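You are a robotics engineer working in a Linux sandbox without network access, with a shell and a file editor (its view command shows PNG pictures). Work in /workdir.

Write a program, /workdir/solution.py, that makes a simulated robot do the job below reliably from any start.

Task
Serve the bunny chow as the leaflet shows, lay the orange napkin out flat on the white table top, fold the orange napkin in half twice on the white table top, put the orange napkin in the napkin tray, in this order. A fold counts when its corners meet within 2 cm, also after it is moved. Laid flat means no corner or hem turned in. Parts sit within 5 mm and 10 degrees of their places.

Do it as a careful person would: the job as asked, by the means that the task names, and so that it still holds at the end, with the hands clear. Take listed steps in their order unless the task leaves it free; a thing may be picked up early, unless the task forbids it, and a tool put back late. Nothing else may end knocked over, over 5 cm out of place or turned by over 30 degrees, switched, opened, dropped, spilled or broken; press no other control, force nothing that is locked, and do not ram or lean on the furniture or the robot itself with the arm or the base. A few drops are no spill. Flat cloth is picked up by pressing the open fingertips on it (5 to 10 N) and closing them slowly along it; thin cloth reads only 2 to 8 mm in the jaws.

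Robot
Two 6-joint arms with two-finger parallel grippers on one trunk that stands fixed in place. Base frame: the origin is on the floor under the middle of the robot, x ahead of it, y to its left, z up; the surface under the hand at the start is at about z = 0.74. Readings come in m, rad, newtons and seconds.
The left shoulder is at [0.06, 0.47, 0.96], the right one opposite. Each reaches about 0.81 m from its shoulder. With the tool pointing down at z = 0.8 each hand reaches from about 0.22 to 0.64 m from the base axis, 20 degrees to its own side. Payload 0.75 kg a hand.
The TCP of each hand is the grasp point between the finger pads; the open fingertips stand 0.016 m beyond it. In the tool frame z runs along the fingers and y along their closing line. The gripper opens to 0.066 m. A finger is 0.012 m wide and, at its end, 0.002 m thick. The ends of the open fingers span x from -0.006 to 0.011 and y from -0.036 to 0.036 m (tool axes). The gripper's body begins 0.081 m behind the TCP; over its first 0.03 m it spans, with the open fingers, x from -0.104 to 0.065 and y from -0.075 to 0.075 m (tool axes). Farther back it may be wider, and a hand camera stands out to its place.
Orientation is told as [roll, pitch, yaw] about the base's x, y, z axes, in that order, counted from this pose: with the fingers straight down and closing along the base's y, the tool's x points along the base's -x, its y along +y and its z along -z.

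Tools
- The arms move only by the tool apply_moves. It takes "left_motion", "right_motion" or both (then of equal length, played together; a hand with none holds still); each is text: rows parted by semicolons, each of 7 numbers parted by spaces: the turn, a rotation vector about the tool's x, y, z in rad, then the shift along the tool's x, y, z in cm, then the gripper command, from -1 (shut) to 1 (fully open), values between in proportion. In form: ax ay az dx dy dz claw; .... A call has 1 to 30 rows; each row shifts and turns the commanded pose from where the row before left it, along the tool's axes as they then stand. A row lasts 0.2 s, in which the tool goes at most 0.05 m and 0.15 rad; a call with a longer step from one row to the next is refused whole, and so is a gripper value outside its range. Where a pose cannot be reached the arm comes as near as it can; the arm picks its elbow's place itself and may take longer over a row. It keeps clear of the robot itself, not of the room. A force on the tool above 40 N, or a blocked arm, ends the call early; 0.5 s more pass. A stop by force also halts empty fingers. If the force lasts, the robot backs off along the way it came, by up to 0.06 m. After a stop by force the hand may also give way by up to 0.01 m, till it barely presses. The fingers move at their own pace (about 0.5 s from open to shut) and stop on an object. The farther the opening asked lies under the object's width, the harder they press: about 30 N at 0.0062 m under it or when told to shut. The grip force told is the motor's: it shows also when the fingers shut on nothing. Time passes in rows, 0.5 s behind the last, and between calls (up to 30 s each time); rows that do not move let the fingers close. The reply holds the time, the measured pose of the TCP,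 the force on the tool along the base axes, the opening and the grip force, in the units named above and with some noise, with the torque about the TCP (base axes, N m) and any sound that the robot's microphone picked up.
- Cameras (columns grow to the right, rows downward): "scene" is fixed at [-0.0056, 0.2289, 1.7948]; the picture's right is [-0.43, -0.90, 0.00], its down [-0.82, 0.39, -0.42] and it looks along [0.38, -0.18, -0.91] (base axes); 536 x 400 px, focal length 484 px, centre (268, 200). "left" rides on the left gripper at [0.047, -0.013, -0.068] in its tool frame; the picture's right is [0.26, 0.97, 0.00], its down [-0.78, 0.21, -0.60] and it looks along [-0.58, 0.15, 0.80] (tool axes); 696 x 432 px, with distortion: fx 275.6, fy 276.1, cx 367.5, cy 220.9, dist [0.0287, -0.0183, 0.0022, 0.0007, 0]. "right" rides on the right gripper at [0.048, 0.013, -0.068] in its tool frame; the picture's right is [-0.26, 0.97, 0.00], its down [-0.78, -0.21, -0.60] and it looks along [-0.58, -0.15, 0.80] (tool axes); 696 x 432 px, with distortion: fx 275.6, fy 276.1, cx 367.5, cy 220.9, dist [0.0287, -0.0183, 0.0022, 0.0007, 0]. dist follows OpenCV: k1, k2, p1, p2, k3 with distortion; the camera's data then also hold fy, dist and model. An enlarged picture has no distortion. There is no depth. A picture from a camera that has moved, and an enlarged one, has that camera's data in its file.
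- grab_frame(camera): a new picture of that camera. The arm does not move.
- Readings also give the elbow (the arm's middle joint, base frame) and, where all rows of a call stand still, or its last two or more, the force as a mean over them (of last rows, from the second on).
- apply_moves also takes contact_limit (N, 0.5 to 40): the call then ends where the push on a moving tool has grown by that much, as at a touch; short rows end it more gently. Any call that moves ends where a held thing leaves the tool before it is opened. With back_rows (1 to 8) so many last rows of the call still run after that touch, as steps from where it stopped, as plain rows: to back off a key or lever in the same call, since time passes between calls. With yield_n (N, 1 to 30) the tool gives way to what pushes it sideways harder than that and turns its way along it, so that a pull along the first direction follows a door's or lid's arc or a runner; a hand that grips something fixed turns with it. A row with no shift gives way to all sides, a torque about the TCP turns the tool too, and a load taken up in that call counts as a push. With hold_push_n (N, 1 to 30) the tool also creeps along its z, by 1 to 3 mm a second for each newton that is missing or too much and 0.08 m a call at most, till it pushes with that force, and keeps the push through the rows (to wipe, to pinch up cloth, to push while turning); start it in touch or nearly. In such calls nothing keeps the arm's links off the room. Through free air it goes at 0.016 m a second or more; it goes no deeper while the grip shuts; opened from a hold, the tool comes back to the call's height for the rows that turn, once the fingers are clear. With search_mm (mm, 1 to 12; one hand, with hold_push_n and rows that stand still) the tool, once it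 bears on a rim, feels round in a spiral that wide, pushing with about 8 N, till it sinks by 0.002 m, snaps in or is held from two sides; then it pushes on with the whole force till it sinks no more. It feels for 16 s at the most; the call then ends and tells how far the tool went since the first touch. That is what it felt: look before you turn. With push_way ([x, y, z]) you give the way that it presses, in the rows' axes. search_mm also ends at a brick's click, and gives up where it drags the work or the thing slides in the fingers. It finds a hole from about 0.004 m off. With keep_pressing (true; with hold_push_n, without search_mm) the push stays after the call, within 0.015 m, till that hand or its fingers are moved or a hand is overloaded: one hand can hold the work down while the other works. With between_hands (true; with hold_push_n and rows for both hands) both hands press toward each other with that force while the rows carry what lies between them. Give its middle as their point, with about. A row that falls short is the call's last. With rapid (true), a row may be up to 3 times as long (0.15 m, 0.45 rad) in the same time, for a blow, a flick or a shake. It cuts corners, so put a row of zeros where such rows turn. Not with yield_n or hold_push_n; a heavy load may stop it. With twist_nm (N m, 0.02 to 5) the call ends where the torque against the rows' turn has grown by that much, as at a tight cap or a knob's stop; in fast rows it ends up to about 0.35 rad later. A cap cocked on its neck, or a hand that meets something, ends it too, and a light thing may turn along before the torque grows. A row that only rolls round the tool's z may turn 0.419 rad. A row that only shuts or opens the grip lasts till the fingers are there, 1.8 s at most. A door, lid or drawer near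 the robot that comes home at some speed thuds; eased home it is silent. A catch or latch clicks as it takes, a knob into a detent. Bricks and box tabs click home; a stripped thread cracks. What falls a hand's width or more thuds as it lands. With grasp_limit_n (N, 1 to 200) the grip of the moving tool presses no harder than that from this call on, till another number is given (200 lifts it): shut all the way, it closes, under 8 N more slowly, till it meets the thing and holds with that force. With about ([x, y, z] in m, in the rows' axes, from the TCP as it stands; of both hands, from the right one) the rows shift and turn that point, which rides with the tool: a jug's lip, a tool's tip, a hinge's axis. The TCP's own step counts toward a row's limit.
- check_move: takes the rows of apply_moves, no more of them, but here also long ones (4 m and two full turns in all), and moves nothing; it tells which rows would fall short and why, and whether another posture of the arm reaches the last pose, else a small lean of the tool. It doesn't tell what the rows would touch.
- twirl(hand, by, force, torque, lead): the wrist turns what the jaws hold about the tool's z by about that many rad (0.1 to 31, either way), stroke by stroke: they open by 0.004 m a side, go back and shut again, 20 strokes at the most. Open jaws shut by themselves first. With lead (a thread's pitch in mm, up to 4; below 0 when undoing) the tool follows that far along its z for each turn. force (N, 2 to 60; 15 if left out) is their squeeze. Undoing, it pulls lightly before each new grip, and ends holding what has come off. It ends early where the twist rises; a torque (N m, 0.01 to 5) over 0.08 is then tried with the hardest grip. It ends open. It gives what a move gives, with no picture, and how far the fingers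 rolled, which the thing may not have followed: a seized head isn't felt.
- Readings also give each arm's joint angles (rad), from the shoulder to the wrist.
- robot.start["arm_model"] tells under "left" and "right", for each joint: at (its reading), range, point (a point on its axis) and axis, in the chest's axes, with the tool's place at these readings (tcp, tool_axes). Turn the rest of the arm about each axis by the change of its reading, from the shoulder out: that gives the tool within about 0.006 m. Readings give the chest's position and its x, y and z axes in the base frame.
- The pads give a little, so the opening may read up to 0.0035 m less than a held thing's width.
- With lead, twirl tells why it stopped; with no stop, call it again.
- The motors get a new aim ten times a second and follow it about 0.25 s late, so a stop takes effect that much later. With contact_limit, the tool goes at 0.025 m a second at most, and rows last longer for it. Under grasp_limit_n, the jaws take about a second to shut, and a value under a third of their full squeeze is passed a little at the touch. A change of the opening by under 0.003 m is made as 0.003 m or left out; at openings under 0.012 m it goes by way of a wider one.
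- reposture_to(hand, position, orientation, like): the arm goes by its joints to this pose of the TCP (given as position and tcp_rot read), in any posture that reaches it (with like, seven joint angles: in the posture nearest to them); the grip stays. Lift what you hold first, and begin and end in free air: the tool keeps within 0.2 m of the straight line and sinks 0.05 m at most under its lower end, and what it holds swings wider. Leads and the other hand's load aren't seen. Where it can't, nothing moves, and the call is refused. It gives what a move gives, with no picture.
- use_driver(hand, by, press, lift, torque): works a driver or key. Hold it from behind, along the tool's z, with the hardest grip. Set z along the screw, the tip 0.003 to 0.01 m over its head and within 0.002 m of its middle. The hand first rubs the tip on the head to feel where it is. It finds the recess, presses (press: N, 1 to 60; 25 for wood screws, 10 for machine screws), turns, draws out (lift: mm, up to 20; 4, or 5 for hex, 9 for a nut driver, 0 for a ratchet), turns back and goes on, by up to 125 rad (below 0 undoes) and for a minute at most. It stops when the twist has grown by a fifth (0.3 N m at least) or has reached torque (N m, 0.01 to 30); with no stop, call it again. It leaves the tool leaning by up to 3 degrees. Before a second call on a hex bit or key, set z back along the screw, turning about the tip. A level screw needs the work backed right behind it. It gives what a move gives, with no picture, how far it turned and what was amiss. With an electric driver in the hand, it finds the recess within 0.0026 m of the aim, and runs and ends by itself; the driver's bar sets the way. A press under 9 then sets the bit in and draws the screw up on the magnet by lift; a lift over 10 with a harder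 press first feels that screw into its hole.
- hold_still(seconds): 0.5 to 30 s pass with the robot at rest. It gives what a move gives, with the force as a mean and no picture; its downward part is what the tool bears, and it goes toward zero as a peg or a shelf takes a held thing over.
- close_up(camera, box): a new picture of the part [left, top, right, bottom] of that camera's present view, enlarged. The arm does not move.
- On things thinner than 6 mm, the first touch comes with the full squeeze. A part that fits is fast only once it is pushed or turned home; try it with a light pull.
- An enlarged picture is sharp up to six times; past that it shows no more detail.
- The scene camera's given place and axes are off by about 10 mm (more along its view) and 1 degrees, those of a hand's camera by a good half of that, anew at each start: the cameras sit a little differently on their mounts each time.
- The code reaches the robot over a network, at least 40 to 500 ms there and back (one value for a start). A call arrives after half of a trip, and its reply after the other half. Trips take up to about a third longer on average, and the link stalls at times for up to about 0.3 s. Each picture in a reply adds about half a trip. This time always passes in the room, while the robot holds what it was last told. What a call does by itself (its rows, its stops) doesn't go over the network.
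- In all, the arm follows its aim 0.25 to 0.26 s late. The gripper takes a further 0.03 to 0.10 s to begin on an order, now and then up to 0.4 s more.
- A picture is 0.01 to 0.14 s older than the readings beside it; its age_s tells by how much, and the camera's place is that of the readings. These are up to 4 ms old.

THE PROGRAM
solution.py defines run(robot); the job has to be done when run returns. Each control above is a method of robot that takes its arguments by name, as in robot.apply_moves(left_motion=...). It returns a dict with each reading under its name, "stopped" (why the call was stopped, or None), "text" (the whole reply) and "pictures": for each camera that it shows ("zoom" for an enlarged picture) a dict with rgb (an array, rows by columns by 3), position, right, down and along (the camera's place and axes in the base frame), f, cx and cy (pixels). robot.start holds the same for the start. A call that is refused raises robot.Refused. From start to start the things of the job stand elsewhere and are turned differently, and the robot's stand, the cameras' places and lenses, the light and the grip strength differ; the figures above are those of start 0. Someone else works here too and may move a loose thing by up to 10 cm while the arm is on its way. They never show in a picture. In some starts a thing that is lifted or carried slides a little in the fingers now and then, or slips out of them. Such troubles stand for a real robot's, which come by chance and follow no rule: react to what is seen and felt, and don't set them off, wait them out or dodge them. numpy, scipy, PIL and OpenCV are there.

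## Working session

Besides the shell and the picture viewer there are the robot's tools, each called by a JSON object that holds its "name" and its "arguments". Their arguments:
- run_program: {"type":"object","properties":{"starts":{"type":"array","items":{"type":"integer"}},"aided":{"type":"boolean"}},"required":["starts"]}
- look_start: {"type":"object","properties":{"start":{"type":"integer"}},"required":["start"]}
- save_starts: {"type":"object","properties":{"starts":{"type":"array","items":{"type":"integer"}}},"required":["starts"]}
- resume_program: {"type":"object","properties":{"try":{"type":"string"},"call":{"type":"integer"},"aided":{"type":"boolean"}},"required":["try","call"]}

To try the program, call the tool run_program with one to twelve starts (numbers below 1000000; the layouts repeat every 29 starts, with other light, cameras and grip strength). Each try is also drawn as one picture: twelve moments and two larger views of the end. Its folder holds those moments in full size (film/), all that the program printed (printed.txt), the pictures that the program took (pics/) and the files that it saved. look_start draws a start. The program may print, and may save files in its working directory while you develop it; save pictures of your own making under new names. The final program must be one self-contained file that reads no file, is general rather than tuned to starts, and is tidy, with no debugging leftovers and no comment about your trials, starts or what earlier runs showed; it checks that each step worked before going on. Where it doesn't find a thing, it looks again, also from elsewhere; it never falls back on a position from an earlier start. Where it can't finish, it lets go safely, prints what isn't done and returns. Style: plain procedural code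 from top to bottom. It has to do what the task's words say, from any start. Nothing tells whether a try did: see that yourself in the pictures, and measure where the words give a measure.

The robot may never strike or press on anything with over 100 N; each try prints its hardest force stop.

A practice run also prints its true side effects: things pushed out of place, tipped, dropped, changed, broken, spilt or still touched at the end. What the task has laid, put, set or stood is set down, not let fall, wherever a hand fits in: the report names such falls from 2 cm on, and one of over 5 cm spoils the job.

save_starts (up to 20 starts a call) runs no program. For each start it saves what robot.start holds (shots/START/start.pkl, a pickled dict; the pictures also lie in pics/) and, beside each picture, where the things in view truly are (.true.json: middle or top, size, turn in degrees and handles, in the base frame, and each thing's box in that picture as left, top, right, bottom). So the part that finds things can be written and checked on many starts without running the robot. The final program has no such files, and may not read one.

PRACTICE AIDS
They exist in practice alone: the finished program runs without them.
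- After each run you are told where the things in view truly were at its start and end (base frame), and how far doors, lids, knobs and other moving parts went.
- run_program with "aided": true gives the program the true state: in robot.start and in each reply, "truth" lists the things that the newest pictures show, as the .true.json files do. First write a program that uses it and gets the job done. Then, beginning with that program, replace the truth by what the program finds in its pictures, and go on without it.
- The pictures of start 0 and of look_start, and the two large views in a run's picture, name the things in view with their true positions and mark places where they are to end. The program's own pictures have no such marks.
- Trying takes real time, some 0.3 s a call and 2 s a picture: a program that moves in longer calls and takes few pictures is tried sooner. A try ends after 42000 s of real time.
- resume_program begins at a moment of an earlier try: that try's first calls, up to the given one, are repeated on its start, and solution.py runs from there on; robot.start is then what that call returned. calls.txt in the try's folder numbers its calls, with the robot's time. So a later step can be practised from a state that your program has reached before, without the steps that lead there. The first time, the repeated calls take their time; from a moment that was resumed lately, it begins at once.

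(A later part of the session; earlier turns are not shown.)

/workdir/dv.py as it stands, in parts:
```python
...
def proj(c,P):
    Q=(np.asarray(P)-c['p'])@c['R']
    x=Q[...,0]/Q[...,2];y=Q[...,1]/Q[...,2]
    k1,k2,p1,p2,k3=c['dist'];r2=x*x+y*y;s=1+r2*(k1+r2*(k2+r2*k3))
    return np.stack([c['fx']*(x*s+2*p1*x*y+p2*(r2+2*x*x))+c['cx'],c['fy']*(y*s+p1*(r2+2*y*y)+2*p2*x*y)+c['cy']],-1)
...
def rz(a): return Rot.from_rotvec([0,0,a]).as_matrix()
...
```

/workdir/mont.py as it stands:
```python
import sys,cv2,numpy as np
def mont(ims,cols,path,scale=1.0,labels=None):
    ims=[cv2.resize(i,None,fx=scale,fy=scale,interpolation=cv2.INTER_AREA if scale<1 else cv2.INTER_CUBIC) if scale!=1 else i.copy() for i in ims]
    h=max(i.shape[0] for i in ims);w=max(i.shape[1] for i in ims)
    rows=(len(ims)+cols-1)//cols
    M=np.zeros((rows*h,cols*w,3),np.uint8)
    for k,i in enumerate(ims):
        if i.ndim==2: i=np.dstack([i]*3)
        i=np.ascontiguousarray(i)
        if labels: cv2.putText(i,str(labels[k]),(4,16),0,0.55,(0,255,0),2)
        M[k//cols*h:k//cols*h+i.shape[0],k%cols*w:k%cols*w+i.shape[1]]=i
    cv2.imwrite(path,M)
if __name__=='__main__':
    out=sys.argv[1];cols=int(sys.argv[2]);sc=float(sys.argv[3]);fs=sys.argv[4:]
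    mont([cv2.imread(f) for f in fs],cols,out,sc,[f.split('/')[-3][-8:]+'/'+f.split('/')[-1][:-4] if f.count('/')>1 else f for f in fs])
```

View /workdir/v/a.png

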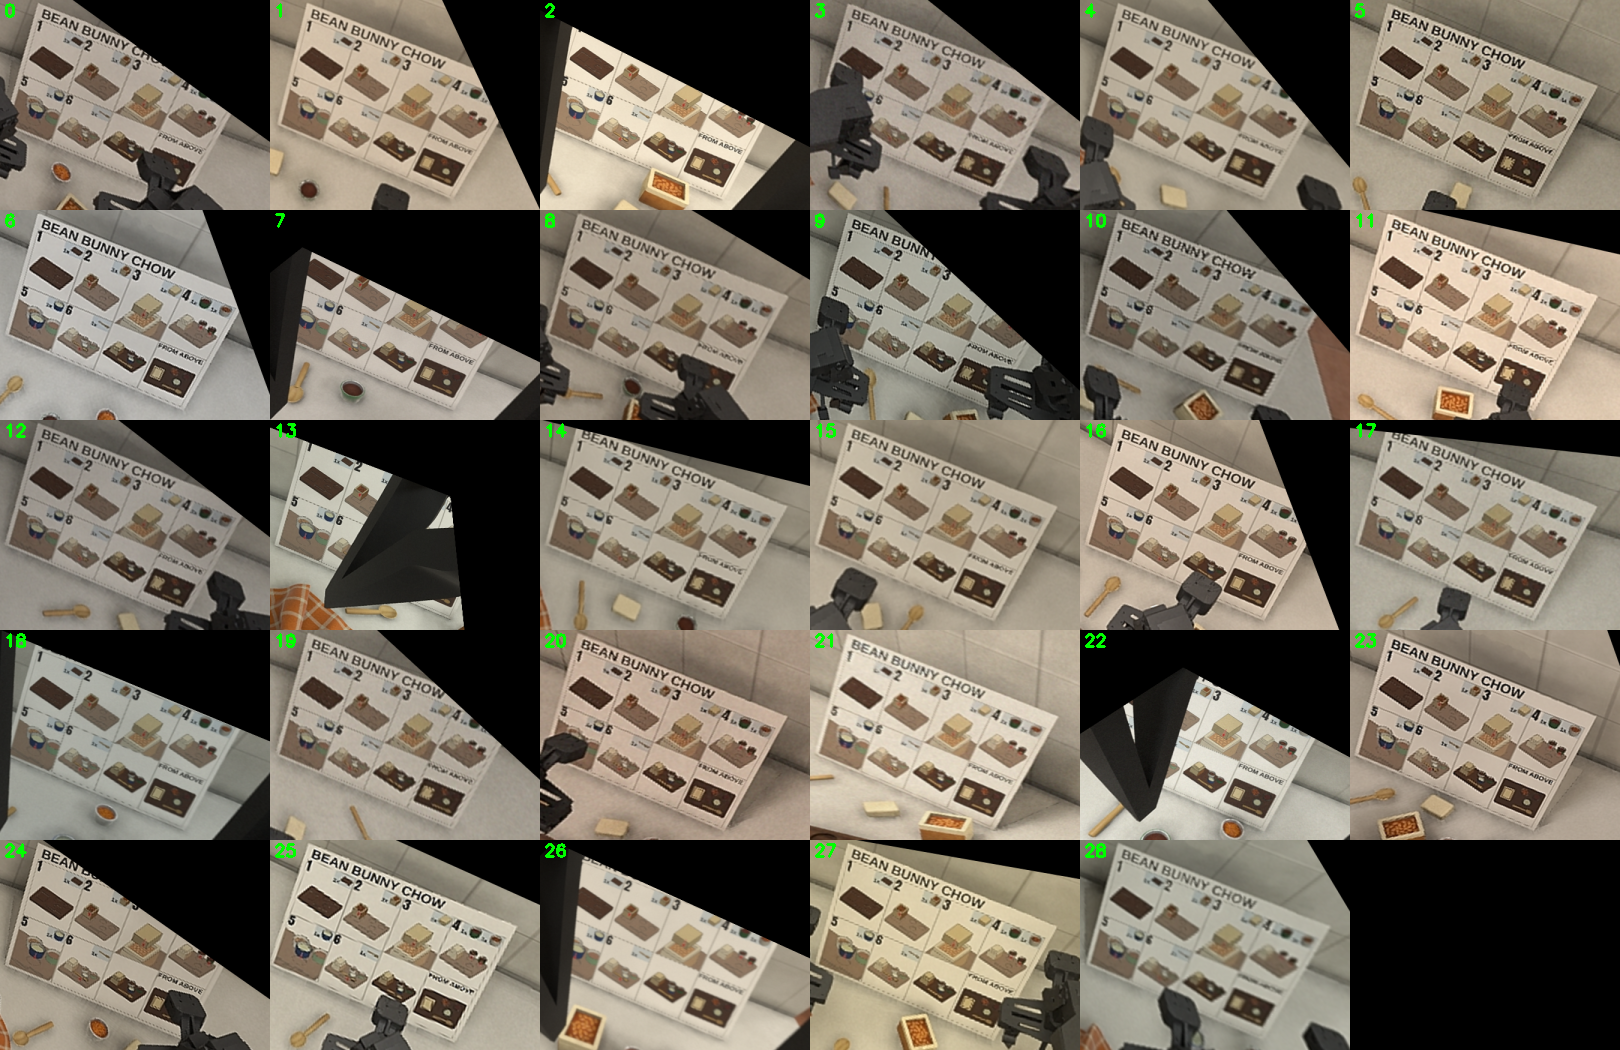

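View /workdir/v/b.png

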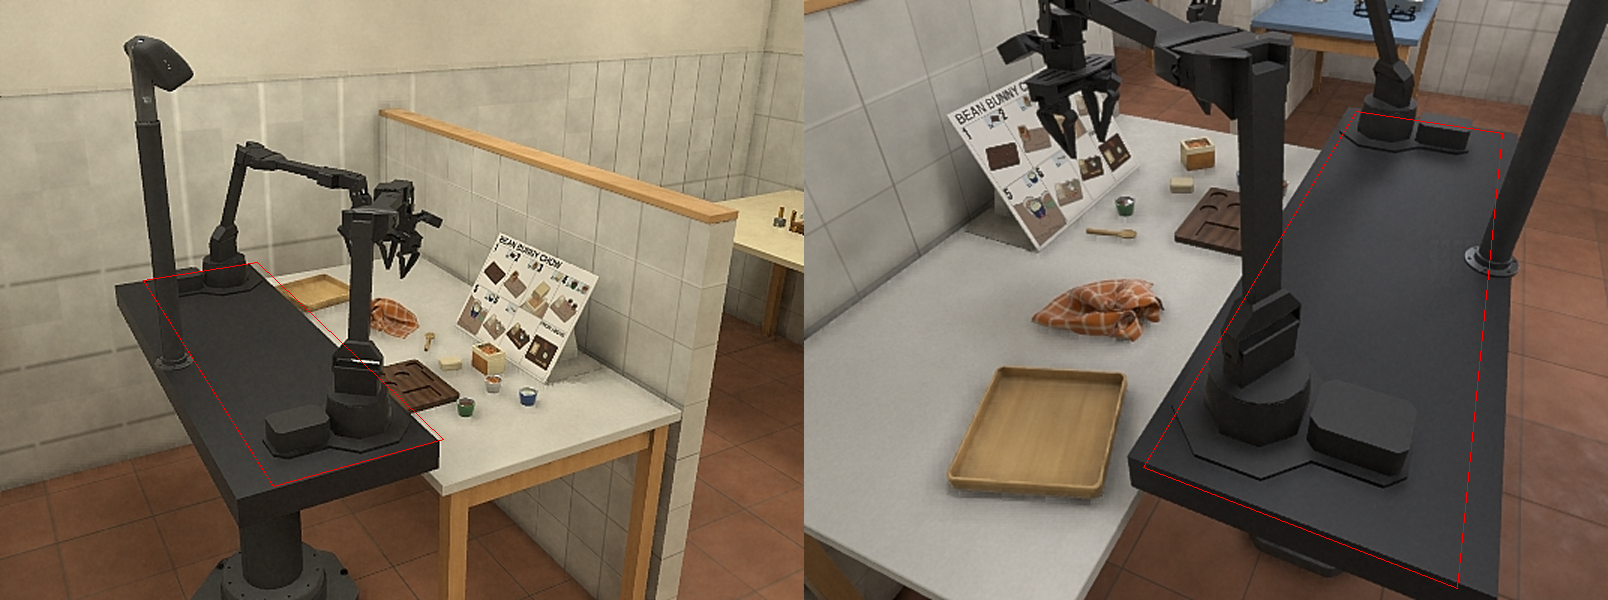

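```bash
cd /workdir; cat > t9.py <<'E'
from dv import *
def white(rgb):
    f=cv2.blur(rgb,(5,5))[::4,::4].reshape(-1,3).astype(float)+1
    m=f[:,2]>np.percentile(f[:,2],75)
    return np.median(f[m],0)
for sd in (0,8,15,17):
    st,log,mv=pickle.load(open(f'runs/007_start{sd}/log.pkl','rb'))
    for h in('left','right'):
        W=np.array([white(r['pictures'][h]['rgb']) for hh,m,r in log if hh==h]);L=np.log(W)
        print(sd,h,W[:,1].min(),W[:,1].max(),np.round([(L[:,0]-L[:,1]).mean(),(L[:,0]-L[:,1]).std(),(L[:,1]-L[:,2]).mean(),(L[:,1]-L[:,2]).std()],3))
ims=[]
for i in range(29):
    s=pickle.load(open(f'shots/{i}/start.pkl','rb'));print(i,[white(s['pictures'][h]['rgb']).astype(int).tolist() for h in('left','right')],end=';')
for i in (11,25,2,16,12,21):
    s=pickle.load(open(f'shots/{i}/start.pkl','rb'));rgb=s['pictures']['right']['rgb']
    L=np.log((cv2.GaussianBlur(rgb.astype(np.float32),(0,0),1)+8)/(white(rgb)+8))
    a=L[...,0]-L[...,1];b=L[...,1]-L[...,2]
    ims+=[rgb[...,::-1],np.clip(128+a*300,0,255).astype(np.uint8),np.clip(128+b*300,0,255).astype(np.uint8)]
mont(ims,6,'v/a.png',.4)
E
python3 t9.py
```

```text
0 left 150.0 172.0 [0.041 0.002 0.081 0.004]
0 right 153.0 183.0 [0.065 0.002 0.1   0.003]
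8 left 138.0 176.0 [0.056 0.003 0.075 0.004]
8 right 150.0 184.0 [0.086 0.01  0.122 0.002]
15 left 156.0 209.0 [0.077 0.007 0.124 0.007]
15 right 172.0 216.0 [0.137 0.01  0.153 0.002]
17 left 174.0 213.0 [0.061 0.002 0.094 0.004]
17 right 154.0 183.0 [0.114 0.003 0.124 0.004]
0 [[172, 165, 152], [183, 171, 154]];1 [[190, 178, 157], [207, 194, 173]];2 [[213, 205, 189], [236, 223, 197]];3 [[184, 170, 155], [174, 168, 153]];4 [[195, 194, 178], [182, 175, 160]];5 [[179, 191, 184], [226, 216, 188]];6 [[218, 220, 216], [205, 209, 207]];7 [[166, 166, 161], [192, 184, 173]];8 [[171, 161, 150], [177, 163, 145]];9 [[183, 181, 167], [200, 195, 176]];10 [[167, 167, 155], [189, 189, 175]];11 [[248, 230, 206], [212, 202, 183]];12 [[164, 161, 155], [180, 178, 167]];13 [[192, 192, 178], [194, 187, 168]];14 [[187, 197, 191], [214, 206, 189]];15 [[198, 183, 162], [228, 199, 172]];16 [[155, 152, 139], [187, 181, 168]];17 [[199, 188, 171], [180, 160, 142]];18 [[152, 152, 143], [164, 166, 158]];19 [[199, 191, 174], [199, 198, 185]];20 [[163, 157, 146], [149, 144, 136]];21 [[233, 222, 206], [225, 211, 187]];22 [[220, 220, 207], [213, 210, 198]];23 [[205, 178, 157], [207, 190, 172]];24 [[179, 169, 149], [183, 176, 161]];25 [[255, 254, 230], [208, 199, 185]];26 [[205, 190, 170], [210, 201, 183]];27 [[174, 168, 147], [215, 211, 188]];28 [[171, 161, 146], [187, 202, 198]];
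```

View /workdir/v/a.png

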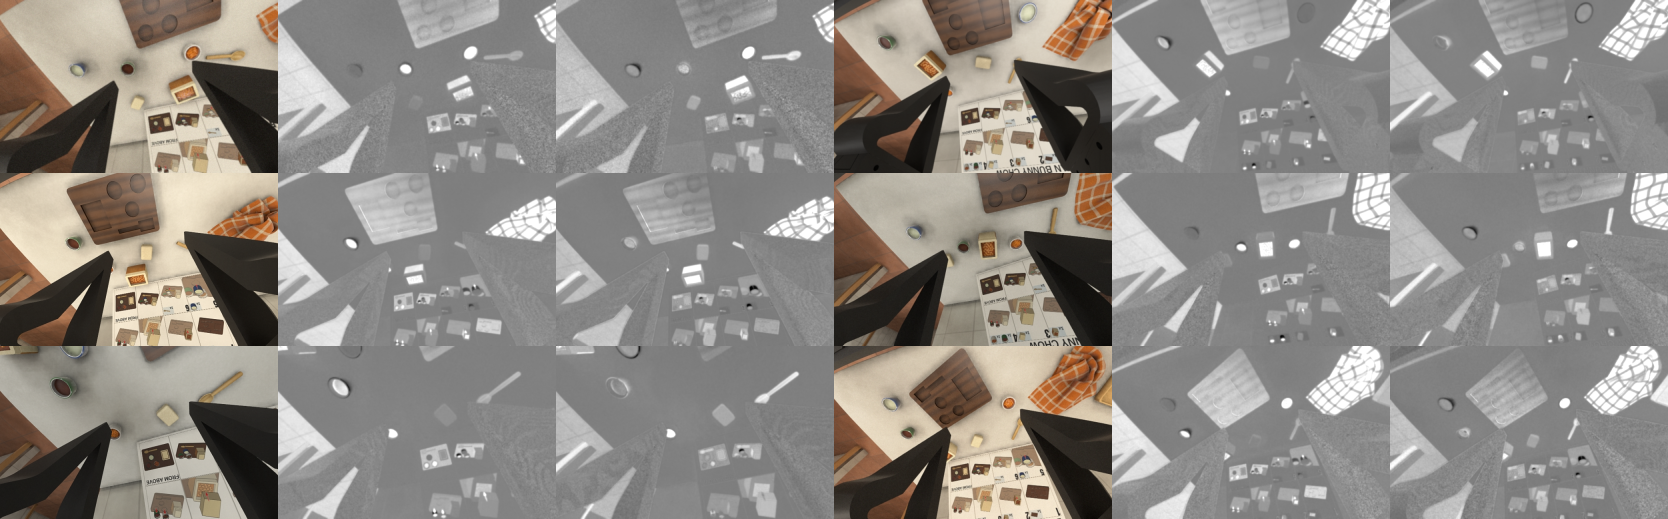

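```bash
cd /workdir; cat > t10.py <<'E'
from dv import *
def white(rgb):
    f=cv2.blur(rgb,(5,5))[::4,::4].reshape(-1,3).astype(float)+1
    m=f[:,2]>np.percentile(f[:,2],75)
    return np.median(f[m],0)
def disc(r): return np.array([[x,y] for x in np.linspace(-r,r,7) for y in np.linspace(-r,r,7) if x*x+y*y<=r*r])
def rect(a,b,x0=0): return np.array([[x+x0,y] for x in np.linspace(-a,a,7) for y in np.linspace(-b,b,7)])
REG={'serving board':(rect(.1,.07),.756),'napkin tray':(rect(.08,.08),.745),'curry-filled loaf':(rect(.01,.018),.792),'bread plug':(rect(.012,.02),.764),'sambal spoon':(rect(.04,.001),.747),'carrot sambal dish':(disc(.009),.765),'chutney dish':(disc(.009),.765),'raita dish':(disc(.009),.765),'orange napkin':(disc(.04),.77)}
for name,(Q,z) in REG.items():
  for sd in (0,8,17):
    st,log,mv=pickle.load(open(f'runs/007_start{sd}/log.pkl','rb'));D=pickle.load(open(f'D{sd}.pkl','rb'))
    T={t['name']:t for t in log[-1][1]['truth']+st['truth']}[name];V=[]
    for (h,m,r),d in zip(log,D):
        if np.median(abs(d['res']))>.25 or len(d['P'])<100: continue
        rgb=r['pictures'][h]['rgb'];L=np.log((cv2.GaussianBlur(rgb.astype(np.float32),(0,0),1)+8)/(white(rgb)+8))
        P=np.c_[Q,np.zeros(len(Q))]@rz(np.radians(T.get('yaw',0))).T+[*T['centre'][:2],z]
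        e=d['c']['p']-P[0]
        if e[2]/np.linalg.norm(e)<.8: continue
        uv=np.round(proj(d['c'],P)).astype(int);ok=(uv[:,0]>0)&(uv[:,0]<696)&(uv[:,1]>0)&(uv[:,1]<135);l=L[uv[ok,1],uv[ok,0]]
        V.append(np.c_[l[:,1],l[:,0]-l[:,1],l[:,1]-l[:,2]])
    V=np.concatenate(V) if V else []
    if len(V): print(name[:12],sd,len(V),*[np.round(np.percentile(V[:,k],[5,25,50,75,95]),2) for k in range(3)])
E
python3 t10.py
```

```text
serving boar 0 341 [-1.23 -1.03 -0.94 -0.83 -0.56] [0.1  0.16 0.2  0.23 0.27] [0.01 0.06 0.11 0.15 0.2 ]
serving boar 8 254 [-1.14 -0.97 -0.84 -0.72 -0.57] [0.1  0.15 0.18 0.21 0.24] [0.01 0.05 0.08 0.12 0.17]
serving boar 17 265 [-1.25 -1.04 -0.91 -0.8  -0.65] [0.11 0.16 0.19 0.22 0.27] [0.02 0.06 0.09 0.14 0.21]
napkin tray 0 141 [-0.58 -0.45 -0.24 -0.14 -0.06] [0.15 0.16 0.17 0.2  0.22] [0.27 0.3  0.32 0.34 0.36]
napkin tray 8 221 [-0.45 -0.33 -0.22 -0.14 -0.09] [0.15 0.16 0.17 0.18 0.21] [0.27 0.29 0.31 0.33 0.36]
napkin tray 17 183 [-0.36 -0.27 -0.19 -0.12 -0.08] [0.15 0.15 0.16 0.17 0.19] [0.25 0.3  0.31 0.34 0.37]
curry-filled 0 49 [-0.79 -0.62 -0.45 -0.35 -0.27] [0.34 0.37 0.41 0.51 0.58] [0.42 0.52 0.61 0.7  0.77]
bread plug 0 100 [0.05 0.07 0.13 0.15 0.16] [0.04 0.04 0.04 0.05 0.05] [0.12 0.12 0.13 0.13 0.14]
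bread plug 8 41 [-0.99 -0.8   0.05  0.07  0.08] [0.04 0.05 0.05 0.14 0.25] [0.05 0.12 0.13 0.14 0.16]
bread plug 17 70 [-0.88 -0.24  0.02  0.03  0.04] [0.01 0.04 0.05 0.05 0.19] [0.01 0.12 0.13 0.14 0.14]
sambal spoon 8 91 [-0.5  -0.4  -0.33 -0.2  -0.13] [0.13 0.16 0.17 0.19 0.2 ] [0.32 0.34 0.36 0.37 0.4 ]
sambal spoon 17 102 [-0.32 -0.26 -0.23 -0.22 -0.18] [0.14 0.15 0.15 0.16 0.18] [0.28 0.32 0.34 0.36 0.39]
carrot samba 17 58 [-0.66 -0.62 -0.54 -0.49 -0.42] [0.44 0.49 0.51 0.53 0.55] [0.52 0.67 0.81 0.9  1.02]
raita dish 0 74 [-0.67 -0.12 -0.05  0.05  0.09] [-0.04 -0.04 -0.03 -0.03  0.15] [0.02 0.08 0.09 0.09 0.12]
orange napki 0 6 [-0.63 -0.4  -0.09 -0.02 -0.01] [0.   0.01 0.01 0.34 0.44] [0.   0.   0.01 0.24 0.36]
orange napki 8 2 [-0.24 -0.24 -0.24 -0.24 -0.24] [-0.   -0.    0.    0.    0.01] [0.03 0.03 0.03 0.03 0.03]
orange napki 17 25 [-0.76 -0.68 -0.5  -0.3  -0.19] [0.01 0.18 0.27 0.43 0.53] [0.02 0.17 0.29 0.38 0.65]
```

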